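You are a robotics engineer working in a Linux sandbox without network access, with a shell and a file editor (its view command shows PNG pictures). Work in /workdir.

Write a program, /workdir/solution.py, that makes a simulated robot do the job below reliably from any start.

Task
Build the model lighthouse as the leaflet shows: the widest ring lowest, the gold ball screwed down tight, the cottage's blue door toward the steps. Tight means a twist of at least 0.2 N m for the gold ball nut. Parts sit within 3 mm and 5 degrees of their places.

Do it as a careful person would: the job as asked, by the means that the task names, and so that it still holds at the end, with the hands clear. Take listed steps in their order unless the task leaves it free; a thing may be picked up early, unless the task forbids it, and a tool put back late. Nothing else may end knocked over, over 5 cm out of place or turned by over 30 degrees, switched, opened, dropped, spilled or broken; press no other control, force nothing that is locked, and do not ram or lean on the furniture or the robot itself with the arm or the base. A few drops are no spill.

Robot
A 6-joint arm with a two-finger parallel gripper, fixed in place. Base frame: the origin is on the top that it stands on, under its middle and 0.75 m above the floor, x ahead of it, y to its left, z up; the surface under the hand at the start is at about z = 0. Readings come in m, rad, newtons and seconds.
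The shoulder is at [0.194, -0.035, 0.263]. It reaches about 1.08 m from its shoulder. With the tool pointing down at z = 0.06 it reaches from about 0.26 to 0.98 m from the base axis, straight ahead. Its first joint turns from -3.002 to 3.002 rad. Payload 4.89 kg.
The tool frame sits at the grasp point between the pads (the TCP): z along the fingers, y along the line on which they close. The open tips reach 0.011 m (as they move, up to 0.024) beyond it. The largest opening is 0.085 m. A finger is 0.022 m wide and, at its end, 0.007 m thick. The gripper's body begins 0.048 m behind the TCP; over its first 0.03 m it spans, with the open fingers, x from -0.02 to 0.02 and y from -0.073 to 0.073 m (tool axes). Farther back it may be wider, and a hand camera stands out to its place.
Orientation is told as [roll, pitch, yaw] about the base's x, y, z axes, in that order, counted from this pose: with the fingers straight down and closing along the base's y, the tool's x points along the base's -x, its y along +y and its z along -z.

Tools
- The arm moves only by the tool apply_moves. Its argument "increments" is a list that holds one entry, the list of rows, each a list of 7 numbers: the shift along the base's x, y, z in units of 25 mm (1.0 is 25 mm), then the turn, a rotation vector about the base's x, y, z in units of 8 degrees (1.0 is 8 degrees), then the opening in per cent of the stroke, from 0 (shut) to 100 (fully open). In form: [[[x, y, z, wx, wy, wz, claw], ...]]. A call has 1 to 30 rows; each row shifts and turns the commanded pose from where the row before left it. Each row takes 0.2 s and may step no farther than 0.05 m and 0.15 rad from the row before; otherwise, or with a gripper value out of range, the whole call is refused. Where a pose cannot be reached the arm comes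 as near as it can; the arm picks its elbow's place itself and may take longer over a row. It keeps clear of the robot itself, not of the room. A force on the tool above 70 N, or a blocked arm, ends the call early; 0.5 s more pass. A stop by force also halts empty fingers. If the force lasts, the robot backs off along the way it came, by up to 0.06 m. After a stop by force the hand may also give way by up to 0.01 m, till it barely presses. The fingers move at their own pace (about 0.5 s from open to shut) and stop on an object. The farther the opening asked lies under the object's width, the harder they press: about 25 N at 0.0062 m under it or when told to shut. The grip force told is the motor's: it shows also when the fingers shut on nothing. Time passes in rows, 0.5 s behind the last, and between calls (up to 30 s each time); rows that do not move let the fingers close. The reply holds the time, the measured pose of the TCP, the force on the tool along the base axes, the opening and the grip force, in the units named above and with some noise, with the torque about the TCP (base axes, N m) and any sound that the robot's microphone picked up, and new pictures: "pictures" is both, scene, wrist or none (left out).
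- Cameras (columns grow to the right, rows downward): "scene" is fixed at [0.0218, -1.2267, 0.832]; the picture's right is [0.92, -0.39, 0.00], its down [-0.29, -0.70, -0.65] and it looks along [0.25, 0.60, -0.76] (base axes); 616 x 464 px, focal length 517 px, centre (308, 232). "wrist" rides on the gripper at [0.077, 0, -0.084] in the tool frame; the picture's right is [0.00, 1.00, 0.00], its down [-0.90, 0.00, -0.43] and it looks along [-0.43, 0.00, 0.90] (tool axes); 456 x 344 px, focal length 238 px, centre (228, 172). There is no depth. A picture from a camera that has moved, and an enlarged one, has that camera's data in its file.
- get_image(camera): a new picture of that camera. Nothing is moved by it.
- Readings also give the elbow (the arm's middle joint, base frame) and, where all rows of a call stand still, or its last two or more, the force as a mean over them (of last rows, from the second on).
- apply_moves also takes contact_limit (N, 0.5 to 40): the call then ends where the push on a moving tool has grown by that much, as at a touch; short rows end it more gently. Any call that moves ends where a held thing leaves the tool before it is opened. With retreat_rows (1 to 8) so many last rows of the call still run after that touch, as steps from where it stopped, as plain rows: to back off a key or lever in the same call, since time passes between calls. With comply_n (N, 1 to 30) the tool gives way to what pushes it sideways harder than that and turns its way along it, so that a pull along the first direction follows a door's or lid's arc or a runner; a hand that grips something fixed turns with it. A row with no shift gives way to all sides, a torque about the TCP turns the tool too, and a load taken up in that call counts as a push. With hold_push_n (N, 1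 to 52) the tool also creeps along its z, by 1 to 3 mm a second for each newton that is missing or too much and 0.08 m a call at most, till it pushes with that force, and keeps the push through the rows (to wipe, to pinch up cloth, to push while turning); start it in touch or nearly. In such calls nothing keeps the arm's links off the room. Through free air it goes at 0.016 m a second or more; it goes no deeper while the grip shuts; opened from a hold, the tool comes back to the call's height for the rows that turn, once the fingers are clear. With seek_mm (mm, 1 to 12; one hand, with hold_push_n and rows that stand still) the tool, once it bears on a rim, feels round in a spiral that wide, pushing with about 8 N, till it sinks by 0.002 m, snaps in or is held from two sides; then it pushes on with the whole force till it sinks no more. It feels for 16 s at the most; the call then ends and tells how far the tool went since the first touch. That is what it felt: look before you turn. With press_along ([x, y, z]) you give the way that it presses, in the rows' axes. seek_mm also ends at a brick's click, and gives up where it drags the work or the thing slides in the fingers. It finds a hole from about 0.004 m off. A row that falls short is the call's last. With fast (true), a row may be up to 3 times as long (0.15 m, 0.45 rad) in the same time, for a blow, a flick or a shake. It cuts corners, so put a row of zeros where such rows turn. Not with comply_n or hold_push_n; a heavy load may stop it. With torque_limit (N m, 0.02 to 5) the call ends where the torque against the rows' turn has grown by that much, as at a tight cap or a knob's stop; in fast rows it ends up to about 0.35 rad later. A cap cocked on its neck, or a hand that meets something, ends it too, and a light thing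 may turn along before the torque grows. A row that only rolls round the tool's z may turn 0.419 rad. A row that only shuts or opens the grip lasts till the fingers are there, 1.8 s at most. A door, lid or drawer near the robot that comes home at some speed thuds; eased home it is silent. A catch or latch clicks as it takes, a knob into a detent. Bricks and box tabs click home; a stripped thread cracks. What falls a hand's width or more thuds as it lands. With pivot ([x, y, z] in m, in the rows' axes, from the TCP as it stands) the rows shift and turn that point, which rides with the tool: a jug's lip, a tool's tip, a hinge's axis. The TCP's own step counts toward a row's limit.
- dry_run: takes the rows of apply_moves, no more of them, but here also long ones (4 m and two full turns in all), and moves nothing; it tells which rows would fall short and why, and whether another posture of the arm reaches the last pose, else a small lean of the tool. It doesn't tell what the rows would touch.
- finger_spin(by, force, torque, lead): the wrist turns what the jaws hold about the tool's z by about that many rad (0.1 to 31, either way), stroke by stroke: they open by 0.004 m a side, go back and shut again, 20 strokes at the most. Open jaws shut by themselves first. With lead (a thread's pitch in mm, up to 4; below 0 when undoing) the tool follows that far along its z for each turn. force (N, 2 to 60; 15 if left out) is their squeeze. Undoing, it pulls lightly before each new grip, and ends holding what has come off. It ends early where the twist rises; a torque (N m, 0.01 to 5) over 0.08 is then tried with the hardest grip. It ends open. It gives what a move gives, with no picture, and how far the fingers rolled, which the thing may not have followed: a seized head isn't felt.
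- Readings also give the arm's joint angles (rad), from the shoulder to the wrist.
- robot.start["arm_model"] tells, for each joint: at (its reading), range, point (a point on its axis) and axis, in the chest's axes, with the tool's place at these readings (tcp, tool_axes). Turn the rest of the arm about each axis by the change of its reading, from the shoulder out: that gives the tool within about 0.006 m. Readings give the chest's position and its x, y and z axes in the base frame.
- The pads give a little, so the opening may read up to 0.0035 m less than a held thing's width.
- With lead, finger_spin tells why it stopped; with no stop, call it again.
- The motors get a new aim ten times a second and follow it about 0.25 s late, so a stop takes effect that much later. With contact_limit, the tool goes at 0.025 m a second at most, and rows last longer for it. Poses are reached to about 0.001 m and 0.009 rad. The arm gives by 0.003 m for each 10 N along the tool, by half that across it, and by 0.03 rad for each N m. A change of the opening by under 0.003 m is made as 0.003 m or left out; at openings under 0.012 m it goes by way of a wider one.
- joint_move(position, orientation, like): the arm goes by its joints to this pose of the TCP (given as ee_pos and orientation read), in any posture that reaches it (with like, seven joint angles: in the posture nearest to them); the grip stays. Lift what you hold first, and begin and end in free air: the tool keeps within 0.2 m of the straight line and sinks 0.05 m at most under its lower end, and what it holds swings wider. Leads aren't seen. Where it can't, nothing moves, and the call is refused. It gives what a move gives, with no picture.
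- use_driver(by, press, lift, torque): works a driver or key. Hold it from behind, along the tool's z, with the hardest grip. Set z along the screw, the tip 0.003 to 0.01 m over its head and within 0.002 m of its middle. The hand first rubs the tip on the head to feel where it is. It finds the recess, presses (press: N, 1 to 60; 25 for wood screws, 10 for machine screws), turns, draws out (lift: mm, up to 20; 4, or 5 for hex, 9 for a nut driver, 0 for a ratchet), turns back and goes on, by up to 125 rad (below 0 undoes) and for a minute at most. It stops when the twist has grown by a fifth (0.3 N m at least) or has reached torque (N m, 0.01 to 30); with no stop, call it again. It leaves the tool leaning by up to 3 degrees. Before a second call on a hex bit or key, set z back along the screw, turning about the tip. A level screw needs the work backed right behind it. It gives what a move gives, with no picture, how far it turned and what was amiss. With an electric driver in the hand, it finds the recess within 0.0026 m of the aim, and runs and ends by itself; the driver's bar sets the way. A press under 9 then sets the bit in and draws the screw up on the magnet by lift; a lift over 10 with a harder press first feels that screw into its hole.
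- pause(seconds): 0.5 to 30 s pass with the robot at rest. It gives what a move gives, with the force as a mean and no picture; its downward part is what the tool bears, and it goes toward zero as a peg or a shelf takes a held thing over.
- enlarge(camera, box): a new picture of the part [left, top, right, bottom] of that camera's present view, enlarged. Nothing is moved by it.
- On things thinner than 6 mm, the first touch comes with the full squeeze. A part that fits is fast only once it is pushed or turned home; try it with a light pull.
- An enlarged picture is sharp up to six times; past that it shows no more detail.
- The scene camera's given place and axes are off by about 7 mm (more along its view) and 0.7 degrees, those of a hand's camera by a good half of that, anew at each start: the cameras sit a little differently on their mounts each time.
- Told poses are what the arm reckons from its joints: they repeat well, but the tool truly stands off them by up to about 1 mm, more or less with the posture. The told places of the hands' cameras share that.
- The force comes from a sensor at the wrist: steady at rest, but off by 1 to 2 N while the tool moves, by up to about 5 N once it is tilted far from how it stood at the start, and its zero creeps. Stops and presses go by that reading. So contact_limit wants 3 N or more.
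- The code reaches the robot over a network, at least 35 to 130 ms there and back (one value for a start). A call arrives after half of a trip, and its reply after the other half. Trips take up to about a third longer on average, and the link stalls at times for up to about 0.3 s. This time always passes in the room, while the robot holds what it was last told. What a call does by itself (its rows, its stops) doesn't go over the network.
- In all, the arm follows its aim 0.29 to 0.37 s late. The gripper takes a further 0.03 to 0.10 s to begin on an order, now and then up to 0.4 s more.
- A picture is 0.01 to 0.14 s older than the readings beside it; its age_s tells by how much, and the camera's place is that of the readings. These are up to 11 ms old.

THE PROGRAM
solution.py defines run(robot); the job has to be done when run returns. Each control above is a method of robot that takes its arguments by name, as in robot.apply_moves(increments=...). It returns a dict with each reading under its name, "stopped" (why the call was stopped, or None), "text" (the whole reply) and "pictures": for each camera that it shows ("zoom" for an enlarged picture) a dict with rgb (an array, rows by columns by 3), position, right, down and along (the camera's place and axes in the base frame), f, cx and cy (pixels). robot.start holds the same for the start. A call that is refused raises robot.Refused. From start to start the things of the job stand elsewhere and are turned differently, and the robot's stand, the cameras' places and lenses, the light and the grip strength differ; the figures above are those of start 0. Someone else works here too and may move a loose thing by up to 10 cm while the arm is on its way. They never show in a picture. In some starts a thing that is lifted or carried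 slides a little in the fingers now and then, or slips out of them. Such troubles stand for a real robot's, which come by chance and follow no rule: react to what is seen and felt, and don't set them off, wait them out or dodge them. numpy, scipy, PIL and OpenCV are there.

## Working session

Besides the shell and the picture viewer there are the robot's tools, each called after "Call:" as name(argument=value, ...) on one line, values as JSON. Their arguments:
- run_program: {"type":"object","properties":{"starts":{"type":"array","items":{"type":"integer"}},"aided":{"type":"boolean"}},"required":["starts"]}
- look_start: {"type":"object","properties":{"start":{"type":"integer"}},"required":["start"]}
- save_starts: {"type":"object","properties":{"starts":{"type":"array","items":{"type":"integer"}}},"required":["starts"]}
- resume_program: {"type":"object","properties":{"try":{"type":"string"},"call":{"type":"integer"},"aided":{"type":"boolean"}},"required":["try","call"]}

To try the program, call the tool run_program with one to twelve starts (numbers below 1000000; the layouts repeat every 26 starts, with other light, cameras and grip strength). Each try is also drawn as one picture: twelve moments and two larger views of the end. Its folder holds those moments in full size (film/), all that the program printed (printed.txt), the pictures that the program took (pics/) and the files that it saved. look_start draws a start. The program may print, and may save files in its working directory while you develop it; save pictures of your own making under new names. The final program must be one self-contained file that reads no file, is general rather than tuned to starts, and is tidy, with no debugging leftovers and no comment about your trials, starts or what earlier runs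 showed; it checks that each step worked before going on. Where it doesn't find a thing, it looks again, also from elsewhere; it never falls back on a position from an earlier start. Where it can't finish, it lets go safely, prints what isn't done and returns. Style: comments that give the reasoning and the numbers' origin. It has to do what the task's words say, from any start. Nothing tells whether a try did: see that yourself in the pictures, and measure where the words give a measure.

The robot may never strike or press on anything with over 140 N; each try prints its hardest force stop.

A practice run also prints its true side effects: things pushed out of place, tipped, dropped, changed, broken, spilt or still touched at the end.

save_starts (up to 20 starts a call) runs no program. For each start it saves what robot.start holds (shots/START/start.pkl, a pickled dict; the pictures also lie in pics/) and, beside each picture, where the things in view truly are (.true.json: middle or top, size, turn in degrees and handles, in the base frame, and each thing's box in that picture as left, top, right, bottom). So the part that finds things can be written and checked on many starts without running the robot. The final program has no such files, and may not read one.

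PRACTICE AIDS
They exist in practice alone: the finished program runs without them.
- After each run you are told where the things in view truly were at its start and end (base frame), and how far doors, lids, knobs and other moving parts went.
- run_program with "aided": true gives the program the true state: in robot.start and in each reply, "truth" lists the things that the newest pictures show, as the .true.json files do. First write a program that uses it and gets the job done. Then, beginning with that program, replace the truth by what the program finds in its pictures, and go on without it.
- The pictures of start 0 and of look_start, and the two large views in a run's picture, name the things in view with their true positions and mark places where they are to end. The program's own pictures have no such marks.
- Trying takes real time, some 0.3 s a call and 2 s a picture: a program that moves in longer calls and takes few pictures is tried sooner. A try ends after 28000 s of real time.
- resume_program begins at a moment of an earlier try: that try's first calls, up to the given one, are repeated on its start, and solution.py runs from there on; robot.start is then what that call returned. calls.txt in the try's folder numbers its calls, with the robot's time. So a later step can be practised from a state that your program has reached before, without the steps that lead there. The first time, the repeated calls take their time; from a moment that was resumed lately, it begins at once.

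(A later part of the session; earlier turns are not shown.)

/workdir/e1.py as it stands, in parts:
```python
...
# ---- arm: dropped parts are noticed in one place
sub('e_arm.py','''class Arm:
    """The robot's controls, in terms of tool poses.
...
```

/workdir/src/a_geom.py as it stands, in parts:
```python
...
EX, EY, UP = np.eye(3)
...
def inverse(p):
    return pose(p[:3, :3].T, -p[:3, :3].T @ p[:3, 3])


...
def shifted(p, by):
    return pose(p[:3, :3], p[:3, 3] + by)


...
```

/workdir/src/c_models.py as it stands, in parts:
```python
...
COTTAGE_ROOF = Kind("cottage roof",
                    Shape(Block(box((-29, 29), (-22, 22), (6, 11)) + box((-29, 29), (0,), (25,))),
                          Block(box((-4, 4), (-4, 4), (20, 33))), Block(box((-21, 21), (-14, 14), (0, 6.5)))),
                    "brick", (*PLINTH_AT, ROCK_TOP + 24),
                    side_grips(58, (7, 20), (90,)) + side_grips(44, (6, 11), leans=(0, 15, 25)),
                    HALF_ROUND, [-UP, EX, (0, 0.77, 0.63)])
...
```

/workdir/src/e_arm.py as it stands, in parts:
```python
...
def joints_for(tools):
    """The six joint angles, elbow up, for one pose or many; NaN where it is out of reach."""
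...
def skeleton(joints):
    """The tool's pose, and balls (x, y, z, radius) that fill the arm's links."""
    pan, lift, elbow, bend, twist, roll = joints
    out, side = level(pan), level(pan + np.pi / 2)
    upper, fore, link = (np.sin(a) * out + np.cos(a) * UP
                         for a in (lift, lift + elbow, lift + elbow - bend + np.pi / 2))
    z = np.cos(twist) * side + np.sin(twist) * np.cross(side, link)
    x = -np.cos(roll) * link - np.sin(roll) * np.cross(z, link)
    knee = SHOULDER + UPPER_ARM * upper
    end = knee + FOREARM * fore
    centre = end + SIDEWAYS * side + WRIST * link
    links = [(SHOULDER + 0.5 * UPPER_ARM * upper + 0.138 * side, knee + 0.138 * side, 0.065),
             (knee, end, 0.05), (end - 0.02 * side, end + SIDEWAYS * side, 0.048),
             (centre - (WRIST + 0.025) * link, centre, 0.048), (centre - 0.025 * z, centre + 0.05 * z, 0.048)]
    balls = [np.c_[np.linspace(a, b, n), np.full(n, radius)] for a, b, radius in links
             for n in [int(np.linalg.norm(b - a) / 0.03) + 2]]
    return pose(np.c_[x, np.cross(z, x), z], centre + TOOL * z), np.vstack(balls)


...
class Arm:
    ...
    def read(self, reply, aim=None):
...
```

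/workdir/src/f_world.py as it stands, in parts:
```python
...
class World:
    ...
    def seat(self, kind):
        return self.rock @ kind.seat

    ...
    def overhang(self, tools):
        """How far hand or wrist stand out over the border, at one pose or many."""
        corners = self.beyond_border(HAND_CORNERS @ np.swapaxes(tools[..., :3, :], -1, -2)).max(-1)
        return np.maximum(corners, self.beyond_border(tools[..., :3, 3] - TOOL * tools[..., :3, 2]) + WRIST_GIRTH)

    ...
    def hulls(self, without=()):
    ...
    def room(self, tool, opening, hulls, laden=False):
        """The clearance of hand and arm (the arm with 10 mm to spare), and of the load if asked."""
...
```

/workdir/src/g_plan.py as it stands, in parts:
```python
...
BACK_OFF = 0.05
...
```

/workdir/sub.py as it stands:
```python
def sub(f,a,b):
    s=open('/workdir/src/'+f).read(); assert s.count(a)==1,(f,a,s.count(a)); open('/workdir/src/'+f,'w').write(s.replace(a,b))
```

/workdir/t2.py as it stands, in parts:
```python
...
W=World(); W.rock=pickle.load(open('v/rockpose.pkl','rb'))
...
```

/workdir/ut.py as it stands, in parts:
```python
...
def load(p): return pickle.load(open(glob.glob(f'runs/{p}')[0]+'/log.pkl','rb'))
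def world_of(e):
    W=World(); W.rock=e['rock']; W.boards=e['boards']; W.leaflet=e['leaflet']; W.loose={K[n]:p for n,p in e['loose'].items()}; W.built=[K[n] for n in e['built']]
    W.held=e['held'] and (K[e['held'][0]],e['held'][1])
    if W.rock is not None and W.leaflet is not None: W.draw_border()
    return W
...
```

```bash
cd /workdir && cat src/k_job.py; cat ut.py t4.py t5.py t6.py
```

```text
# ----------------------------------------------------------------------------
# The job
# ----------------------------------------------------------------------------

class Hold:
    """Follows a gripped part by the hand's camera, as it may slide in the fingers.

    One picture tells depth only to a millimetre or two. So the first one is tied to the pose
    at which the part lay, and from then on only the change counts."""

    def __init__(self, eyes, kind, inside):
        self.eyes, self.world, self.kind = eyes, eyes.world, kind
        self.world.held, self.width = (kind, inside), eyes.arm.opening
        self.first_seen, self.first_score = self.see(0)
        change = middle_of(kind, self.first_seen) - middle_of(kind, inside)
        depth = unit(middle_of(kind, inside) - CAMERA_AT)
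        note("  first", self.first_score, mm(change), "depth", mm(change @ depth), np.round(step_between(inside, self.first_seen)[3:] / DEG, 1))
        self.first = shifted(self.first_seen, -np.clip(change @ depth, -3 * MM, 3 * MM) * depth)
        if gap(self.first_seen, inside)[1] < 3 * DEG:
            self.first = shifted(inside, middle_of(kind, self.first) - middle_of(kind, inside))
        self.world.held = (kind, self.first)

    @property
    def inside(self):
        """The part's pose in the tool's frame."""
        return self.world.held[1]

    def see(self, expected_score):
        kind, tool = self.kind, self.eyes.arm.tool
        where = tool @ self.inside
        view = self.eyes.zoom(middle_of(kind, where), 2 * kind.shape.radius + 0.025, [kind])
        spread = np.array([3 * MM] * 3 + [(1 if kind is NUT else 3) * DEG] * 3)
        found = fit(kind.shape, where, [view], 1.5 * MM, spread)
        # A slide goes down or out along the fingers, and may turn the part about the grip.
        starts = [shifted(where, far * way) for far in (3 * MM, 6 * MM, 10 * MM) for way in (-UP, tool[:3, 2])]
        if found.score < 0.8 * expected_score:
            starts += [turned_about(start, middle_of(kind, where), a * DEG * tool[:3, 1])
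                       for a in (-10, 10) for start in (where, starts[0], starts[2])]
        for start in starts if found.score < 0.97 * expected_score else []:
            other = fit(kind.shape, start, [view], 2.5 * MM, spread)
            if other.score > found.score + 0.02:
                found = other
        return inverse(tool) @ found.pose, found.score

    def slid(self):
        """Whether the part has slid since the last look. If so, its new pose goes on record."""
        seen, score = self.see(self.first_score)
        now = seen @ inverse(self.first_seen) @ self.first
        change = middle_of(self.kind, now) - middle_of(self.kind, self.inside)
        depth = unit(middle_of(self.kind, self.inside) - CAMERA_AT)
        across = np.linalg.norm(np.cross(change, depth))
        turned = angle(now[:3, 2], self.inside[:3, 2])
        note("  hold", score, mm(change), "across", mm(across), "turned", turned / DEG, "opening", mm(self.eyes.arm.opening))
        if across < 0.7 * MM and abs(change @ depth) < 2.5 * MM and turned < 2 * DEG:
            return False
        self.world.held = (self.kind, now)
        return True


class Job:
    THREAD = 8 * MM     # the nut's thread takes this far above its seat
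    PITCH = 1.25        # mm, that of M8
    TIGHT = 0.35        # N m: the 0.2 asked for, and room for the wrist's reading

    def __init__(self, robot):
        self.robot = robot
        self.arm, self.world = Arm(robot), World()
        self.eyes = Eyes(self.arm, self.world)
        self.scout = Scout(self.eyes)
        self.hold = None

    def unwind(self):
        """The arm may begin close to the post on its stand; turn it away from that, and rise."""
        joints = joints_for(self.arm.tool)
        joints[0] = max(joints[0], JOINT_LOW[0] + 0.02)
        self.arm.follow(joint_path(self.arm.aim, skeleton(joints)[0]))
        self.eyes.travel(self.world.raised(self.arm.aim, 0.42))

    def take(self, kind, grip, stance, inspected, views):
        arm, world = self.arm, self.world
        planned = world.loose[kind]
        spot = middle_of(kind, planned)
        rise = LIFT + entry_of(kind) * world.over_seat(kind, spot)
        arm.open_to(stance.opening)
        self.eyes.travel(shifted(stance.tool, rise * UP))
        # A last look: it may have been moved meanwhile, and the arm errs a little differently here.
        view = self.eyes.zoom(spot, 2 * kind.shape.radius + 0.03, [kind])
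        alone = fit(kind.shape, planned, [view], 1.5 * MM, np.array([0.7 * MM] * 3 + [0.5 * DEG] * 3))
        where = fit(kind.shape, planned, views + [view], MM, np.array([MM] * 3 + [0.1 * DEG] * 3)).latest
        note("  before", alone.score, alone.seen, mm(middle_of(kind, where) - spot), gap(where, planned)[1] / DEG)
        if alone.score < 0.35 * inspected.score and alone.seen > 0.3:
            del world.loose[kind]
            raise Mishap("it has been moved")
        tool = shifted(stance.tool, middle_of(kind, where) - spot)
        arm.line(shifted(tool, LIFT * UP), rest=0)
        met = arm.touch_down(tool, 6) and arm.tool[2, 3] > tool[2, 3] + 1.5 * MM
        if met or not arm.grip(grip.width):
            note("  failed", met, mm(arm.tool[:3, 3] - tool[:3, 3]), arm.opening)
            arm.open_to(stance.opening)
            arm.line(shifted(tool, rise * UP))
            world.failed.append(tool)
            raise Mishap("the fingers met something on their way down" if met else "the fingers missed it")
        note("  shut", mm(arm.opening), mm(grip.width), arm.reply["grip_force"], arm.reply["ft_force"], mm(arm.tool[:3, 3] - tool[:3, 3]))
        inside = inverse(arm.tool) @ where
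        inside[1, 3] -= middle_of(kind, inside)[1]      # the fingers centre it
        del world.loose[kind]
        self.hold = Hold(self.eyes, kind, inside)
        arm.line(shifted(arm.aim, rise * UP))
        self.hold.slid()

    def stance_for(self, goals, rise):
        """The best stance that brings the part, as it is held, to one of these poses."""
        tools = goals @ inverse(self.hold.inside)
        return best_stance(self.world, tools, self.hold.width, rise, self.world.hulls(), leaving=True)

    def let_go(self, opening):
        self.arm.open_to(opening)
        self.world.held = None
        self.arm.line(shifted(self.arm.aim, -BACK_OFF * self.arm.aim[:3, 2]))

    def lower(self, height):
        """Lower the held part until it rests at that height, feeling round wherever it catches."""
        arm = self.arm

        def left():
            return (arm.tool @ self.hold.inside)[2, 3] - height

        for width in (3, 4, 5):
            touched = arm.touch_down(shifted(arm.aim, -(left() + 5 * MM) * UP), 5)
            note("  down", touched, "left", mm(left()), mm(arm.tool[:2, 3] - self.where_to[:2, 3]), arm.reply["ft_force"], mm(arm.opening))
            # Heights in the hand are good to 2.5 mm; a part that has caught stands 4 mm high or more.
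            if left() < 3 * MM or (self.hold.slid() and left() < 3 * MM):
                return touched
            stopped = arm.feel_down(width)
            note("  seek", (stopped or "")[18:90], "left", mm(left()), mm(arm.tool[:2, 3] - self.where_to[:2, 3]), arm.reply["ft_force"], mm(arm.opening))
        return left() < 3 * MM

    def fit_on(self, kind):
        """Put the held part on its seat. Returns the seat as the arm reckons it there."""
        arm, world, hold = self.arm, self.world, self.hold
        entry = entry_of(kind)
        stance = self.stance_for(world.seat(kind) @ kind.alike, entry + OVERHEAD)
        if stance.tool is None:
            raise Mishap("it cannot be fitted as it is held")
        spin = inverse(world.seat(kind)) @ stance.tool @ hold.inside
        seat = self.scout.sight(kind, stance.tool[:3, :3])
        if seat is None:
            self.scout.find_rock_again()
            raise Mishap("the rock was not where it had been")
        self.eyes.travel(shifted(seat @ spin @ inverse(hold.inside), (entry + OVERHEAD) * UP))
        hold.slid()
        for _ in range(3):
            self.where_to = seat @ spin @ inverse(hold.inside)
            arm.touch_down(shifted(seat @ spin @ inverse(hold.inside), (entry + 7 * MM) * UP), 5)
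            if not hold.slid():
                break
        above = shifted(arm.aim, (OVERHEAD - 7 * MM) * UP)
        if not self.lower(seat[2, 3] + self.THREAD * (kind is NUT)):
            arm.line(above)
            raise Mishap("it did not go down onto its seat")
        if kind is NUT:
            self.screw_down(seat)
        self.let_go(stance.opening)
        return seat

    def screw_down(self, seat):
        """Turn the nut until it is tight. That takes six turns, and a call gives about two and a half."""
        for _ in range(5):
            stopped = self.arm.spin(by=31, force=20, torque=self.TIGHT, lead=self.PITCH)
            left = (self.arm.tool @ self.hold.inside)[2, 3] - seat[2, 3]
            note("  spin", mm(left), mm(self.arm.tool[:3, 3] - self.where_to[:3, 3]), self.arm.reply["text"].split("\n")[-3:], self.arm.reply["time"])
            if stopped:
                break

    def ways_to_lie(self, kind, where):
        """Yields sets of poses on bare spots: upright if it can be, else on its side, else as it is."""
        tilt = angle(where[:3, 2], UP)
        rests = sorted(kind.rests[1:], key=lambda rest: abs(angle(rest, -UP) - min(tilt, 90 * DEG)))
        spots = free_spots(self.world, where[:3, 3])
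        for rest in [kind.rests[0]] + rests[:2 * (tilt > 40 * DEG)]:
            for spot in spots[:40:13]:
                yield resting_poses(kind, rest, spot)

    def set_down(self, choices):
        """Put the held part down in the first of these ways that the grip allows."""
        kind = self.hold.kind
        for goals in choices:
            stance = self.stance_for(goals, LIFT)
            if stance.tool is not None:
                goal = stance.tool @ self.hold.inside
                self.eyes.travel(shifted(stance.tool, LIFT * UP))
                self.hold.slid()
                tool = goal @ inverse(self.hold.inside)
                self.arm.line(shifted(tool, 15 * MM * UP), rest=0)
                self.arm.touch_down(shifted(tool, -5 * MM * UP), 4)
                note("  set down", mm(self.arm.tool[:3, 3] - tool[:3, 3]), self.arm.reply["ft_force"])
                self.world.loose[kind] = goal
                return self.let_go(stance.opening)
        raise Mishap("there is nowhere to put it down")

    def fetch(self, kind):
        """Pick the part up. If no grip suits both ends of its way, it is first set down more handily."""
        world = self.world
        # The wrist can only screw the nut if it is held straight from above.
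        grips = [grip for grip in kind.grips if kind is not NUT or grip.tool[2, 2] < -0.999]
        for _ in range(4):
            seen = self.scout.inspect(kind)
            plan = plan_move(world, kind, world.seat(kind) @ kind.alike, entry_of(kind) + OVERHEAD, grips)
            if plan:
                note("plan", kind, describe(plan))
                return self.take(kind, *plan, *seen)
            for goals in self.ways_to_lie(kind, world.loose[kind]):
                plan = plan_move(world, kind, goals, LIFT, kind.grips)
                if plan:
                    note("restage", kind, mm(goals[0][:3, 3]), angle(goals[0][:3, 2], UP) / DEG, describe(plan))
                    self.take(kind, *plan, *seen)
                    self.set_down([goals])
                    break
            else:
                world.failed.clear()
                raise Mishap("no grip can reach it")
        raise Mishap("it could not be set down handily")

    def put_away(self):
        """Empty the hand: onto a bare spot if there is one."""
        if self.arm.holding:
            self.set_down(self.ways_to_lie(self.hold.kind, self.arm.tool @ self.hold.inside))

    def add(self, kind):
        """Bring one part to its seat, beginning anew after each mishap."""
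        world, scout = self.world, self.scout
        for _ in range(8):
            try:
                self.put_away()
                if world.held:
                    # It has slipped out. Over its seat it may well have fallen into place.
                    spot = scout.last_seen[kind] = middle_of(kind, self.arm.tool @ self.hold.inside)
                    self.let_go(self.hold.width + 5 * MM)
                    if world.over_seat(kind, spot) and kind is not NUT and scout.sits(kind, world.seat(kind)):
                        return
                self.fetch(kind)
                if scout.sits(kind, self.fit_on(kind)):
                    return
                raise Mishap("it is not on its seat")
            except (Mishap, self.robot.Refused) as mishap:
                note("MISHAP call", self.robot.n)
                print(f"Trouble with the {kind}: {mishap}.")
        raise Mishap(f"the {kind} could not be fitted")

    def build(self):
        self.unwind()
        self.scout.survey()
        self.scout.search(PARTS)
        for kind in PARTS:
            self.add(kind)
            self.world.built.append(kind)
            self.world.failed.clear()
        self.eyes.travel(self.world.raised(self.arm.aim, 0.33))


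def run(robot):
    job = Job(robot)
    try:
        job.build()
        print("The lighthouse is built.")
    except (Mishap, robot.Refused) as mishap:
        print(f"Stopped: {mishap}. Not fitted:", ", ".join(map(str, PARTS[len(job.world.built):])) or "none")
        with contextlib.suppress(Mishap, robot.Refused):
            job.put_away()
exec(open('load.py').read())
np.set_printoptions(precision=3,suppress=True,linewidth=170)
K={k.name:k for k in PARTS}
NAMES={'widest white tower ring':RINGS[0],'wide red tower ring':RINGS[1],'middle white tower ring':RINGS[2],'narrow red tower ring':RINGS[3],'narrowest white tower ring':RINGS[4],'gallery':GALLERY,'yellow lens':LENS,'lantern glass':GLASS,'round red roof':ROUND_ROOF,'white cottage':COTTAGE,'cottage roof':COTTAGE_ROOF,'gold ball nut':NUT}
def load(p): return pickle.load(open(glob.glob(f'runs/{p}')[0]+'/log.pkl','rb'))
def world_of(e):
    W=World(); W.rock=e['rock']; W.boards=e['boards']; W.leaflet=e['leaflet']; W.loose={K[n]:p for n,p in e['loose'].items()}; W.built=[K[n] for n in e['built']]
    W.held=e['held'] and (K[e['held'][0]],e['held'][1])
    if W.rock is not None and W.leaflet is not None: W.draw_border()
    return W
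def view_of(e,mount=None,subjects=None):
    m=Mount(); m.error=e['mount'].copy() if mount is None else mount
    sc=[h.at(e['tool']).grown(0.7*MM) for h in hand(e['opening']).hulls[:-2]] if e['cam']!='scene' else []
    if subjects is not None: sc+=[h.grown(-MM) for h in world_of(e).hulls(without=[BOARD,LEAFLET,*subjects])]
    return View({**e['pic'],'rgb':cv2.imdecode(e['pic']['rgb'],1)},m,sc)
def tpose(t): return pose(turn(UP*t['yaw']*DEG),[*t['centre'][:2],0])
def truth_of(s):
    T={}
    for f in glob.glob(f'shots/{s%26}/pics/*.true.json'):
        j=json.load(open(f))
        for t in (j if isinstance(j,list) else j['things']): T[t['name']]=t
    return T
class A: pass
def fake_eyes(L,e,W):
    arm=A(); arm.aim=arm.tool=e['tool']; arm.opening=e['opening']; arm.robot=A(); arm.robot.start=L['start']
    def follow(path): arm.aim=arm.tool=path[-1]; arm.path=path
    arm.follow=follow
    return Eyes(arm,W)
def draw(v,shape,where,col=(0,255,0),im=None):
    im=v.rgb.clip(0,255).astype(np.uint8).copy() if im is None else im
    p,_=shape.edges(apply(inverse(where),v.eye[:3,3]))
    for x,y in v.project(apply(where,p)):
        if 0<=x<im.shape[1]-1 and 0<=y<im.shape[0]-1: im[int(round(y)),int(round(x))]=col
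    return im
DATA=sorted((p[5:-10] for p in glob.glob('runs/01[56]_start*/truth.pkl')),key=lambda p:int(p[-2:]))
def truth_in(p): return pickle.load(open(f'runs/{p}/truth.pkl','rb'))
def true_leaflet(T):
    t=T['lighthouse leaflet']; return pose(turn(UP*(t['yaw']+90)*DEG),[*t['centre'][:2],0])@pose(None,[-0.0965,0,0])
def true_rock(T): return tpose(T['grey model rock'])@pose(None,[-0.044,0.0176,0])
def true_boards(T): return [tpose(t)@pose(turn(UP*np.pi/2*(t['size'][0]<0.2))) for n,t in T.items() if 'board' in n]
exec(open('ut.py').read())
def true_world(T):
    W=World()
    W.rock=true_rock(T); W.boards=true_boards(T); W.leaflet=true_leaflet(T)
    for n,k in NAMES.items():
        if n in T:
            t=T[n]; rot=turn(UP*t['yaw']*DEG)
            if t['tilt']>55: rot=rot@turn(EY*np.pi/2)
            W.loose[k]=k.resting(rot,np.array(t['centre']),0.008 if t['centre'][2]>k.height/2+0.003 else 0)
    W.draw_border(); return W
if __name__=='__main__':
  for p in DATA:
    T=truth_in(p); W=true_world(T); fan=apply(W.leaflet,[0.012,0.856,0]); t=time.time(); out=[]
    head=(int(p[-2:])%26,len(W.loose),round(float(W.beyond_border(fan))-0.134,3))
    for k in PARTS:
        if k in W.loose:
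            W.loose[k]=squared_up(k,W.loose[k])
            grips=[g for g in k.grips if k is not NUT or g.tool[2,2]<-0.999]
            p=plan_move(W,k,W.seat(k)@k.alike,entry_of(k)+OVERHEAD,grips)
            out.append('--' if p is None else '%d'%round(np.arctan2(-p[0].tool[2,0],-p[0].tool[2,2])/DEG))
            del W.loose[k]
        W.built.append(k)
    print(head,' '.join(out),round(time.time()-t,1),[(NAMES[n].name[:9],T[n]['tilt']) for n in NAMES if T[n]['tilt']>20],{tuple(t['size']) for n,t in T.items() if 'board' in n},flush=True)
exec(open('t4.py').read().split("if __name__")[0])
for p in DATA:
    if int(p[-2:])%26 not in (1,12,21): continue
    T=truth_in(p); W=true_world(T); k=COTTAGE_ROOF; del W.loose[COTTAGE]; W.built=[COTTAGE]
    print(p,'rod',W.rock[:3,3])
    hulls=W.hulls(without=[k]); names=['stand','b','b']+[q.name for q in W.loose if q is not k]+['cot','rock','pl','st','rod','leaflet']
    for width,az,leans in ((58,90,(0,5,10,15,25,35)),(44,0,(0,5,10,15,20,25,35))):
      for lean in np.unique(np.r_[leans,np.negative(leans)]):
        gs=side_grips(width,(7,20) if width==58 else (6,11),(az,),(lean,)); gs=[g for g in gs if np.allclose(g.tool[:3,:3],turn(az*DEG*UP)@pointing(0,lean*DEG))]
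        if not gs: continue
        g=min(gs,key=lambda g:g.flaw)
        for i,t in enumerate(W.loose[k]@k.alike@g.tool):
            j=joints_for(t); j2=joints_for(shifted(t,LIFT*UP))
            if np.isnan(j).any(): continue
            fine=hand(g.width+5*MM).fine; H=np.c_[apply(t,fine[:,:3]),fine[:,3]]; A_=skeleton(j)[1]
            print('  ',width,lean,i,'elbow %.2f %.2f roll %.2f'%(j[2],j2[2],j[5]),[(w,n,round(r*1e3)) for w,B in (('hand',H),('arm',A_)) for n,h in zip(names,hulls) for r in [W.room_at(B,[h]).min()] if r<(0.002 if w=='hand' else 0.012) and n!='stand'][:4])
exec(open('ut.py').read())
from PIL import Image
L=load('017_start79'); v=View(L["start"]["pictures"]["scene"],Mount())
fs=sorted(glob.glob('runs/017_start79/film/*.png'))
ims=[]
for f,t in ((fs[5],94),(fs[11],262)):
    c=min(L['calls'],key=lambda c:abs(c[3]['time']-t)); r=c[3]; print(f,c[:2],r['time'])
    j=joints_for(pose(Rotation.from_euler("xyz",r["orientation"]).as_matrix()@DOWNWARD,r["ee_pos"])); pan,lift,elbow,bend,twist,roll=j
    out,side=level(pan),level(pan+np.pi/2); upper,fore=(np.sin(a)*out+np.cos(a)*UP for a in (lift,lift+elbow))
    knee=SHOULDER+UPPER_ARM*upper; end=knee+FOREARM*fore
    im=np.array(Image.open(f).convert('RGB')); k=1232/v.size[0]; im=cv2.resize(im,(1232,928))
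    for c in np.linspace(knee,end,30)+0.007*side:
        n=unit(np.cross(fore,v.eye[:3,3]-c))
        for r,col in ((0.04,(0,255,0)),(0.05,(255,0,0))):
            for s in (-1,1): cv2.circle(im,tuple(((v.project(c+s*r*n)+.5)*k).astype(int).tolist()),2,col,-1)
    for b in skeleton(j)[1][-17:]: cv2.circle(im,tuple(((v.project(b[:3])+.5)*k).astype(int).tolist()),int(b[3]*v.scale(b[:3])*k),(0,0,255),1)
    ims.append(im[100:760])
Image.fromarray(np.vstack(ims)).save('v/a.png')
```

```bash
cd /workdir && sed -i "s/c=min(L\['calls'\],key=lambda c:abs(c\[3\]\['time'\]-t))/c=min([c for c in L['calls'] if 'time' in c[3]],key=lambda c:abs(c[3]['time']-t))/" t6.py && ls runs/017_start79/film/ && OMP_NUM_THREADS=1 timeout 200 python3 t6.py
```

```text
00_0s.png
01_17s.png
02_40s.png
03_54s.png
04_69s.png
05_94s.png
06_108s.png
07_132s.png
08_154s.png
09_189s.png
10_240s.png
11_262s.png
runs/017_start79/film/05_94s.png (45, 'apply_moves') 93.7
runs/017_start79/film/11_262s.png (110, 'apply_moves') 262.2
```

View /workdir/v/a.png

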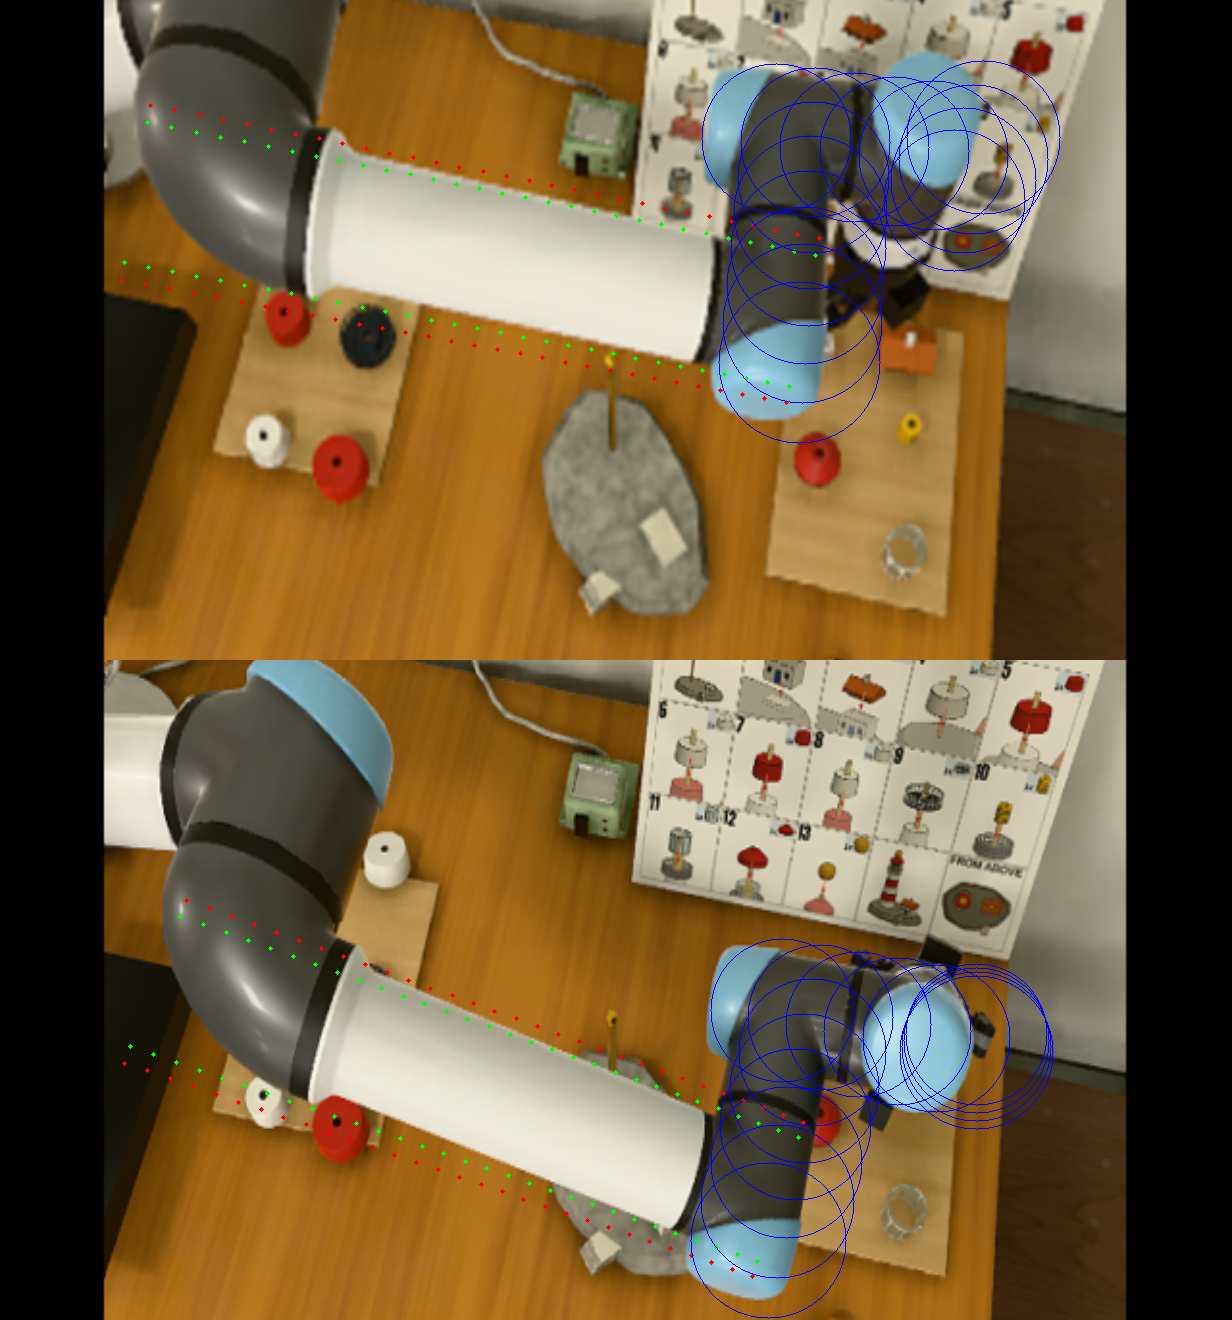

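```bash
cd /workdir && python3 - <<'E'
from sub import sub
sub('e_arm.py','''             (knee, end, 0.05), (end''','''             (knee + 0.007 * side, knee + 0.1 * fore, 0.06), (knee + 0.007 * side, end + 0.007 * side, 0.04),
             (end''')
E
cat load.py; sed -n 44,62p src/e_arm.py; OMP_NUM_THREADS=1 timeout 250 python3 t5.py
```

```text
import glob,pickle,time,sys,json
for _f in sorted(glob.glob('/workdir/src/[a-w]_*.py')): exec(compile(open(_f).read(),_f,'exec'))
from lv import tile
    upper, fore, link = (np.sin(a) * out + np.cos(a) * UP
                         for a in (lift, lift + elbow, lift + elbow - bend + np.pi / 2))
    z = np.cos(twist) * side + np.sin(twist) * np.cross(side, link)
    x = -np.cos(roll) * link - np.sin(roll) * np.cross(z, link)
    knee = SHOULDER + UPPER_ARM * upper
    end = knee + FOREARM * fore
    centre = end + SIDEWAYS * side + WRIST * link
    links = [(SHOULDER + 0.5 * UPPER_ARM * upper + 0.138 * side, knee + 0.138 * side, 0.065),
             (knee + 0.007 * side, knee + 0.1 * fore, 0.06), (knee + 0.007 * side, end + 0.007 * side, 0.04),
             (end - 0.02 * side, end + SIDEWAYS * side, 0.048),
             (centre - (WRIST + 0.025) * link, centre, 0.048), (centre - 0.025 * z, centre + 0.05 * z, 0.048)]
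    balls = [np.c_[np.linspace(a, b, n), np.full(n, radius)] for a, b, radius in links
             for n in [int(np.linalg.norm(b - a) / 0.03) + 2]]
    return pose(np.c_[x, np.cross(z, x), z], centre + TOOL * z), np.vstack(balls)


def effort(a, b):
    """How many rows the step between two poses needs: a row may go 0.05 m and 0.15 rad."""
    far, turned = gap(a, b)
015_start53 rod [ 0.143 -0.65   0.   ]
   44 -35 1 elbow 0.92 0.94 roll -3.10 [('hand', 'b', 1), ('hand', 'b', -3), ('hand', 'widest white ring', 1), ('hand', 'wide red ring', 1)]
   44 -25 1 elbow 0.76 0.78 roll -3.10 [('hand', 'b', -4), ('arm', 'rod', -10)]
   44 -20 1 elbow 0.65 0.65 roll -3.10 [('hand', 'b', -3), ('arm', 'rod', 1)]
   44 -15 1 elbow 0.48 0.48 roll -3.10 [('hand', 'b', -2), ('arm', 'rod', 12)]
   44 -10 1 elbow 0.19 0.17 roll -3.10 [('hand', 'b', -1), ('arm', 'rod', 4)]
   44 10 0 elbow 0.19 0.17 roll 0.04 [('hand', 'b', -1), ('arm', 'rod', 4)]
   44 15 0 elbow 0.48 0.48 roll 0.04 [('hand', 'b', -2), ('arm', 'rod', 12)]
   44 20 0 elbow 0.65 0.65 roll 0.04 [('hand', 'b', -3), ('arm', 'rod', 1)]
   44 25 0 elbow 0.76 0.78 roll 0.04 [('hand', 'b', -4), ('arm', 'rod', -10)]
   44 35 0 elbow 0.92 0.94 roll 0.04 [('hand', 'b', 1), ('hand', 'b', -3), ('hand', 'widest white ring', 1), ('hand', 'wide red ring', 1)]
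016_start64 rod [ 0.112 -0.685  0.   ]
   58 -35 0 elbow 0.83 0.86 roll -3.05 [('hand', 'b', -3), ('arm', 'rod', -11)]
   58 -25 0 elbow 0.66 0.68 roll -3.04 [('hand', 'b', -3), ('arm', 'rod', -11)]
   58 -15 0 elbow 0.32 0.33 roll -3.04 [('hand', 'b', -1), ('arm', 'rod', 2)]
   58 15 1 elbow 0.32 0.33 roll 0.10 [('hand', 'b', -1), ('arm', 'rod', 2)]
   58 25 1 elbow 0.66 0.68 roll 0.10 [('hand', 'b', -3), ('arm', 'rod', -11)]
   58 35 1 elbow 0.83 0.86 roll 0.09 [('hand', 'b', -3), ('arm', 'rod', -11)]
016_start73 rod [ 0.301 -0.627  0.   ]
   44 -35 0 elbow 0.63 0.66 roll -2.80 [('hand', 'b', 1), ('hand', 'b', -3), ('hand', 'widest white ring', 1), ('hand', 'wide red ring', 1)]
   44 -25 0 elbow 0.41 0.44 roll -2.79 [('hand', 'b', -4), ('hand', 'leaflet', -2), ('arm', 'rod', -2)]
   44 -20 0 elbow 0.17 0.20 roll -2.78 [('hand', 'b', -3), ('hand', 'leaflet', -2), ('arm', 'rod', 2)]
   44 20 1 elbow 0.17 0.20 roll 0.36 [('hand', 'b', -3), ('hand', 'leaflet', -2), ('arm', 'rod', 2)]
   44 25 1 elbow 0.41 0.44 roll 0.36 [('hand', 'b', -4), ('hand', 'leaflet', -2), ('arm', 'rod', -2)]
   44 35 1 elbow 0.63 0.66 roll 0.34 [('hand', 'b', 1), ('hand', 'b', -3), ('hand', 'widest white ring', 1), ('hand', 'wide red ring', 1)]
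```

```bash
cd /workdir && for s in 81 90; do echo "#### $s"; grep -v "spot\|scan" runs/017_start$s/printed.txt | cut -c1-190 | head -120; done
```

```text
#### 81
calibrated 0.69 [-2.2, -0.8, -6.7, -1.8, -1.4, 2.2] [207.8, -576.4, 0.3] -98.15
== cottage call 44 t 67.2
inspect cottage 0.88 [348.3, -786.7, 24.8] tilt 0.0 [0.7, 0.3, 1.0]
door -0.44290274
plan cottage lean 0 tip [0.0, 0.0, 4.0] flaw 0.00 cost 0.08 open 12
  before 0.85 1.0 [1.0, -0.2, 1.0] 0.12
  shut 51.9 52.0 22.7 [-0.5, 0.0, 0.6] [-0.4, 0.3, 0.7]
  first 0.79 [0.2, -0.8, 0.1] depth -0.0 [-0.2  0.   0.2]
  hold 0.8 [-0.1, -0.1, -0.2] across 0.3 turned 0.26 opening 51.9
  sight 0.65 1.0 [0.7, -1.2, 0.0] 0.06 [0.4, -0.5, 2.5]
  hold 0.79 [-0.2, 0.0, 0.1] across 0.1 turned 0.13 opening 51.9
  hold 0.79 [0.3, -0.2, -0.2] across 0.2 turned 0.08 opening 51.9
  down True left 2.1 [0.3, 0.4] [0.0, -0.3, 1.0] 51.9
  seated 0.73 1.0 [0.4, 0.5, 2.3] 0.51
== cottage roof call 72 t 119.5
inspect cottage roof 0.77 [334.5, -902.4, 26.4] tilt 0.0 [1.6, 0.7, 1.1]
plan cottage roof lean 15 tip [0.0, 0.2, 6.4] flaw 0.13 cost 0.04 open 12
  before 0.9 1.0 [0.0, 2.4, 1.0] 0.12
  shut 58.0 58.0 23.1 [-1.0, 0.2, 0.8] [0.6, 0.7, 0.4]
  first 0.86 [-0.1, -1.1, 0.3] depth 0.3 [-0.2 -0.3 -0.1]
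  hold 0.69 [-0.9, -0.0, -0.0] across 0.7 turned 0.74 opening 58.0
  sight 0.78 0.98 [0.3, -0.3, 0.1] 0.26 [0.1, 0.1, 2.1]
  hold 0.73 [1.0, -0.2, -0.2] across 0.6 turned 0.65 opening 58.0
  hold 0.75 [1.0, 0.1, -0.4] across 0.5 turned 0.88 opening 58.0
  down True left 2.8 [-0.2, -0.9] [-0.5, 0.4, 1.0] 58.0
  seated 0.7 1.0 [-0.5, -0.6, 2.2] 0.9
== widest white ring call 100 t 156.8
inspect widest white ring 0.79 [389.9, -223.0, 22.2] tilt 13.91 [0.9, 1.1, 0.4]
plan widest white ring lean 35 tip [1.7, 0.0, 9.6] flaw 0.31 cost 0.08 open 12
  before 0.86 1.0 [-1.5, 2.4, 0.1] 0.04
  shut 56.0 59.1 18.0 [-1.4, 0.1, 0.1] [-0.1, 0.2, -0.2]
  first 0.81 [-0.2, -0.8, 0.1] depth 0.2 [-0.4 -0.4  0.3]
  hold 0.8 [0.1, -0.5, -0.1] across 0.5 turned 0.03 opening 56.0
  sight 0.68 1.0 [-0.2, 0.2, -0.0] 0.0 [1.4, -0.0, 0.0]
  hold 0.76 [0.3, -0.2, -0.1] across 0.3 turned 0.1 opening 56.0
  hold 0.78 [0.1, -0.1, 0.0] across 0.1 turned 0.09 opening 56.0
  down True left 200.1 [-0.1, -0.3] [-1.4, -0.2, -0.6] 56.3
  hold 0.78 [-0.7, -0.2, -2.4] across 2.1 turned 12.23 opening 56.3
  seek it sank and bears again, or is held from two sides; the commanded pose i left 188.2 [-0.3, 2.5] [-1.1, 0.0, 0.0] 56.3
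  down True left 187.9 [-0.4, 2.9] [-1.6, -0.8, 0.4] 56.3
  hold 0.78 [-0.2, 0.2, 0.4] across 0.2 turned 5.54 opening 56.3
  seek  left 110.7 [0.4, 2.4] [-1.1, -0.2, -0.4] 56.3
  down True left 2.9 [0.4, 2.7] [-1.4, -0.3, 0.6] 56.3
  seated 0.79 0.96 [0.2, 2.0, 2.0] 0.28
== wide red ring call 137 t 226.2
inspect wide red ring 0.78 [173.6, -324.3, 22.3] tilt 0.0 [-0.9, -0.8, 0.2]
plan wide red ring lean -50 tip [-4.0, 0.0, 14.6] flaw 0.44 cost 0.02 open 12
  before 0.78 0.85 [-0.9, 0.2, 1.1] 0.26
  shut 51.6 54.5 18.0 [2.6, 0.3, 0.4] [-0.4, -0.4, 0.2]
  first 0.8 [-2.5, -1.1, -0.4] depth 1.3 [0.5 1.  0.3]
  hold 0.9 [0.5, 0.1, -0.9] across 0.2 turned 1.36 opening 51.6
  sight 0.75 1.0 [1.0, -1.0, 0.0] 0.0 [0.8, 0.7, -0.3]
  hold 0.88 [0.1, 0.1, -0.5] across 0.2 turned 1.05 opening 51.6
  hold 0.88 [0.3, -0.2, -0.5] across 0.2 turned 1.11 opening 51.6
  down True left 173.9 [0.2, 0.5] [3.0, 0.4, 0.1] 51.9
  hold 0.82 [0.8, 0.2, -1.6] across 0.4 turned 2.2 opening 51.9
  seek it sank and bears again, or is held from two sides; the commanded pose i left 161.1 [-0.7, -0.4] [2.9, 0.8, 1.8] 51.9
  down True left 159.9 [-0.8, -1.1] [2.6, 0.5, 1.3] 51.9
  hold 0.85 [1.6, 0.1, -2.1] across 0.1 turned 3.97 opening 51.9
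  seek  left 102.0 [-1.5, -0.8] [3.1, 1.0, 0.1] 51.9
  down True left 2.0 [-1.4, -0.7] [3.0, 0.4, 1.4] 52.5
  seated 0.8 0.95 [-1.0, -0.9, 1.1] 0.58
== middle white ring call 175 t 291.2
inspect middle white ring 0.85 [341.8, -351.4, 23.5] tilt 0.0 [1.0, -0.5, 0.7]
plan middle white ring lean 35 tip [1.7, 0.0, 9.6] flaw 0.31 cost 0.02 open 12
  before 0.82 1.0 [-0.0, 2.3, -0.5] 0.11
  shut 48.1 49.9 20.4 [-1.5, -0.6, 0.0] [-0.2, -0.1, -0.5]
  first 0.85 [-0.1, -0.7, -0.4] depth -0.2 [ 0.2  0.3 -0.1]
  hold 0.77 [0.4, -0.3, -0.2] across 0.4 turned 0.08 opening 48.1
  sight 0.68 1.0 [0.4, 0.1, 0.0] 0.0 [1.5, 0.1, 0.2]
  hold 0.78 [0.3, -0.3, -0.1] across 0.4 turned 0.03 opening 48.1
  hold 0.79 [0.1, 0.0, -0.3] across 0.1 turned 0.11 opening 48.1
  down True left 135.3 [-0.2, 0.9] [-1.4, -0.1, -0.8] 48.1
  hold 0.81 [-0.0, -0.2, -0.4] across 0.4 turned 6.67 opening 48.1
  seek  left 56.7 [-1.1, 2.6] [-1.0, -0.4, -0.4] 48.1
  down True left 2.1 [-1.2, 2.5] [-1.5, -0.4, 0.9] 48.1
  seated 0.74 0.96 [-1.1, 2.7, 2.1] 0.42
  seated2 0.76 0.94 [-0.2, 2.5, 1.8] 0.5
== narrow red ring call 212 t 352.2
inspect narrow red ring 0.8 [240.4, -234.3, 22.5] tilt 0.84 [-0.4, -1.2, 0.0]
plan narrow red ring lean -25 tip [-0.7, 0.0, 10.5] flaw 0.22 cost 0.01 open 12
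  before 0.75 0.83 [-0.3, -1.9, 0.4] 0.03
  shut 42.3 45.3 17.7 [1.0, 0.7, -0.1] [-0.3, -0.2, 0.0]
  first 0.75 [0.1, -0.9, 0.2] depth 0.0 [ 1.2 -0.   0.6]
  hold 0.75 [0.5, 0.0, -0.4] across 0.2 turned 0.07 opening 42.3
  sight 0.83 1.0 [0.4, -0.8, 0.1] 0.0 [0.7, -0.1, 1.3]
  hold 0.78 [0.0, -0.1, -0.6] across 0.4 turned 0.39 opening 42.3
  hold 0.8 [-0.0, -0.0, 0.0] across 0.1 turned 0.71 opening 42.3
  down True left 107.2 [-0.0, -0.9] [1.6, 0.2, 0.7] 42.3
  hold 0.85 [0.3, -0.0, -1.3] across 0.5 turned 6.84 opening 42.3
  seek  left 39.9 [-0.2, -0.8] [1.1, 0.6, 0.2] 42.3
  down True left 1.5 [-0.3, -0.5] [1.3, -0.2, 1.2] 42.3
  seated 0.85 0.68 [0.3, -0.1, 2.6] 1.32
== narrowest white ring call 245 t 408.2
inspect narrowest white ring 0.81 [146.2, -231.1, 23.2] tilt 0.0 [-1.1, -1.2, 1.2]
plan narrowest white ring lean -25 tip [-0.7, 0.0, 8.5] flaw 0.22 cost 0.01 open 12
MISHAP call 252
Trouble with the narrowest white ring: the arm did not arrive (the pose is out of reach).
inspect narrowest white ring 0.82 [145.9, -231.0, 23.4] tilt 0.81 [-0.8, -1.3, 0.5]
plan narrowest white ring lean -25 tip [-0.7, 0.0, 8.5] flaw 0.22 cost 0.10 open 12
  before 0.54 0.82 [-1.0, -1.5, 2.0] 0.1
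  shut 38.0 40.7 18.1 [1.2, 0.3, 0.2] [-0.1, 0.1, 0.1]
  first 0.41 [-0.1, -1.2, 0.5] depth 0.5 [0.9 0.7 0.4]
  hold 0.45 [-1.3, 0.0, 1.9] across 0.1 turned 0.63 opening 38.0
  sight 0.83 1.0 [0.5, -0.8, 0.1] 0.0 [0.6, -0.0, 1.1]
  hold 0.74 [0.5, 0.1, -0.3] across 0.2 turned 0.59 opening 38.0
  hold 0.74 [0.5, -0.0, 0.1] across 0.5 turned 0.47 opening 38.0
  down True left 3.2 [0.0, -0.0] [1.0, -0.1, 1.5] 38.0
  hold 0.67 [-0.2, 0.2, 0.9] across 0.5 turned 0.18 opening 38.0
   #276 TRUTH moved grey model rock [0.186, -0.619, 0.112] -> [0.184, -0.614, 0.112] yaw -98.0 -98.0 tilt 0
  seek it sank and bears again, or is held from two sides; the commanded pose i left 2.1 [-1.7, 3.0] [0.8, 1.3, 0.6] 38.0
  down True left 1.5 [-1.9, 2.5] [0.8, 0.0, 0.6] 38.0
  seated 0.72 0.72 [-1.6, 3.8, 4.5] 0.28
  seated2 0.78 0.97 [-0.3, 7.8, 1.5] 0.68
MISHAP call 287
Trouble with the narrowest white ring: it is not on its seat.
inspect narrowest white ring 0.25 [196.3, -575.9, 10.5] tilt 9.11 [-0.0, 0.0, -0.0]
inspect narrowest white ring 0.23 [485.3, -543.2, 27.4] tilt 95.71 [-0.3, 0.2, -0.0]
inspect narrowest white ring 0.2 [453.3, -1062.0, 23.4] tilt 85.71 [0.2, 0.1, 0.0]
inspect narrowest white ring 0.21 [138.6, -1103.6, 19.1] tilt 95.71 [-0.6, 0.1, -0.3]
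#### 90
calibrated 0.75 [-1.7, 0.8, -4.9, -6.7, -2.8, -3.5] [110.9, -685.8, -1.0] 134.27
== cottage call 46 t 93.5
inspect cottage 0.91 [284.5, -862.6, 25.0] tilt 0.0 [0.1, -1.6, 1.3]
door -0.47166267
plan cottage lean 0 tip [0.0, 0.0, 4.0] flaw 0.00 cost 0.33 open 12
  before 0.94 1.0 [0.8, 0.2, 1.0] 0.14
  shut 38.0 38.0 23.2 [0.4, 0.1, 1.0] [0.3, -0.2, 0.1]
  first 0.83 [0.1, -0.8, -0.2] depth -0.2 [ 0.2 -0.2 -0. ]
  hold 0.77 [-0.1, 0.2, -0.2] across 0.3 turned 0.28 opening 38.0
  sight 0.61 1.0 [1.6, 0.0, 0.1] 0.08 [1.0, 1.2, -0.3]
  hold 0.73 [0.4, -0.2, 0.1] across 0.4 turned 0.27 opening 38.0
  hold 0.77 [0.4, -0.3, 0.0] across 0.4 turned 0.27 opening 38.0
  down True left 3.6 [-0.3, -0.1] [-0.3, -0.2, 1.6] 38.0
  hold 0.71 [0.3, -0.2, 0.1] across 0.4 turned 0.02 opening 38.0
  seek it sank and bears again, or is held from two sides; the commanded pose i left 3.5 [0.0, -0.6] [-0.8, 0.1, 1.0] 38.0
  down True left 3.4 [0.0, -0.6] [-0.2, 0.0, 0.8] 38.0
  hold 0.71 [0.4, -0.2, -0.1] across 0.3 turned 0.09 opening 38.0
  seek it sank and bears again, or is held from two sides; the commanded pose i left 3.5 [0.2, 1.2] [0.0, 0.1, 0.4] 38.0
  down True left 3.2 [0.0, 1.0] [0.0, -0.1, 0.3] 38.0
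  hold 0.76 [0.5, -0.5, -0.4] across 0.5 turned 0.12 opening 38.0
  seek  left 2.0 [-1.1, 1.3] [5.2, -6.9, 4.2] 38.0
  seated 0.86 0.95 [-1.7, 1.0, 3.7] 1.01
  seated2 0.81 0.99 [0.2, 2.1, 2.7] 0.79
== cottage roof call 92 t 198.3
inspect cottage roof 0.89 [285.9, -950.9, 26.9] tilt 0.0 [-0.8, -0.4, 0.9]
MISHAP call 97
Trouble with the cottage roof: no grip can reach it.
inspect cottage roof 0.87 [285.8, -951.0, 26.8] tilt 0.0 [-0.8, -0.3, 0.6]
MISHAP call 102
Trouble with the cottage roof: no grip can reach it.
inspect cottage roof 0.86 [285.8, -951.0, 26.9] tilt 0.0 [-0.8, -0.2, 0.8]
MISHAP call 107
Trouble with the cottage roof: no grip can reach it.
inspect cottage roof 0.87 [285.9, -951.0, 26.9] tilt 0.0 [-0.8, -0.3, 0.8]
MISHAP call 112
Trouble with the cottage roof: no grip can reach it.
inspect cottage roof 0.87 [285.7, -951.0, 27.0] tilt 0.0 [-0.7, -0.4, 0.7]
MISHAP call 117
Trouble with the cottage roof: no grip can reach it.
inspect cottage roof 0.87 [285.8, -951.0, 27.0] tilt 0.0 [-0.7, -0.4, 0.8]
MISHAP call 122
Trouble with the cottage roof: no grip can reach it.
inspect cottage roof 0.86 [285.9, -950.8, 27.1] tilt 0.0 [-0.7, -0.2, 0.7]
MISHAP call 127
Trouble with the cottage roof: no grip can reach it.
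inspect cottage roof 0.88 [285.7, -950.9, 26.9] tilt 0.0 [-0.7, -0.3, 0.7]
MISHAP call 132
Trouble with the cottage roof: no grip can reach it.
Stopped: the cottage roof could not be fitted. Not fitted: cottage roof, widest white ring, wide red ring, middle white ring, narrow red ring, narrowest white ring, gallery, lens, lantern gl
END call 132 t 327.1
```

```bash
cd /workdir && grep -v "spot\|scan" runs/017_start78/printed.txt | cut -c1-190 | head -30; cat > t7.py <<'E'
exec(open('ut.py').read())
L=load('017_start78')
es=[e for e in L['log'] if e['held'] and e['held'][0]=='cottage roof']
e=es[-1]; W=world_of(e); k=COTTAGE_ROOF; inside=W.held[1]
for t in W.seat(k)@k.alike@inverse(inside):
    j=joints_for(t); print(j,joints_for(shifted(t,0.036*UP)),W.overhang(t),t[2,2],[round(W.room(t,w,W.hulls())*1e3,1) for w in (e['opening'],e['opening']+0.005)], W.room(shifted(t,-BACK_OFF*t[:3,2]),e['opening']+.005,W.hulls()))
print(inside, e['opening'])
E
OMP_NUM_THREADS=1 timeout 250 python3 t7.py
```

```text
calibrated 0.61 [1.4, 0.7, -3.5, 4.4, 0.7, 4.9] [265.0, -560.8, 1.2] -135.03
== cottage call 50 t 88.8
inspect cottage 0.85 [331.7, -825.6, 26.7] tilt 0.42 [2.4, 0.5, 0.6]
door -0.45843506
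plan cottage lean 0 tip [0.0, 0.0, 6.0] flaw 0.00 cost 0.01 open 12
  before 0.95 1.0 [-1.1, -0.8, 0.6] 0.27
  shut 52.2 52.0 31.4 [0.4, 0.0, 1.3] [-0.6, -0.2, 0.3]
  first 0.66 [0.3, 1.5, -0.1] depth -0.3 [-0.4 -0.2 -0.2]
  hold 0.6 [-0.3, 0.3, 0.2] across 0.4 turned 0.36 opening 52.2
  sight 0.72 1.0 [1.7, 3.2, 0.1] 0.05 [-0.4, -0.4, 2.3]
  hold 0.49 [-0.3, 0.2, 0.5] across 0.2 turned 0.05 opening 52.2
  hold 0.56 [-0.2, 0.2, 0.8] across 0.3 turned 0.4 opening 52.2
  down True left 9.9 [0.4, 0.0] [0.5, 0.0, 0.4] 52.2
  hold 0.57 [-0.2, 0.4, 0.2] across 0.4 turned 0.87 opening 52.2
  seek it sank and bears again, or is held from two sides; the commanded pose i left 2.8 [-2.6, -1.6] [0.0, 0.3, 1.0] 52.2
  down True left 2.7 [-2.5, -1.6] [0.1, 0.7, 0.9] 52.2
  seated 0.87 0.97 [-0.1, 0.4, 3.0] 0.39
== cottage roof call 83 t 148.7
inspect cottage roof 0.62 [337.4, -890.7, 28.5] tilt 6.05 [-2.0, -0.6, 0.9]
plan cottage roof lean 35 tip [0.0, 1.7, 8.6] flaw 0.53 cost 0.41 open 12
  before 0.82 0.91 [-0.2, 1.0, -1.2] 0.06
  shut 58.1 58.0 32.8 [2.0, 1.0, -1.0] [0.3, 0.1, -0.3]
  first 0.7 [-1.4, -2.5, -0.7] depth 0.4 [ 1.7 -6.4  1.2]
  hold 0.63 [-1.1, 0.4, 1.2] across 0.5 turned 1.82 opening 58.1
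MISHAP call 97
Trouble with the cottage roof: it cannot be fitted as it is held.
MISHAP call 97
Trouble with the cottage roof: there is nowhere to put it down.
MISHAP call 97
Trouble with the cottage roof: there is nowhere to put it down.
[-1.439  0.853  1.308  1.765  1.889  2.528] [-1.439  0.806  1.291  1.7    1.889  2.528] -0.05407532605438434 -0.8759857363729399 [0.5, 3.0] 0.029999999999999992
[-1.737  0.632  2.035  2.954  1.152 -0.915] [-1.737  0.549  2.032  2.869  1.152 -0.915] 0.05369266875139052 -0.8759589356235847 [0.5, 3.0] 0.029999999999999992
[[-0.019  0.876 -0.482  0.003]
 [ 0.999  0.029  0.013 -0.003]
 [ 0.026 -0.482 -0.876  0.026]
 [ 0.     0.     0.     1.   ]] 0.0581
```

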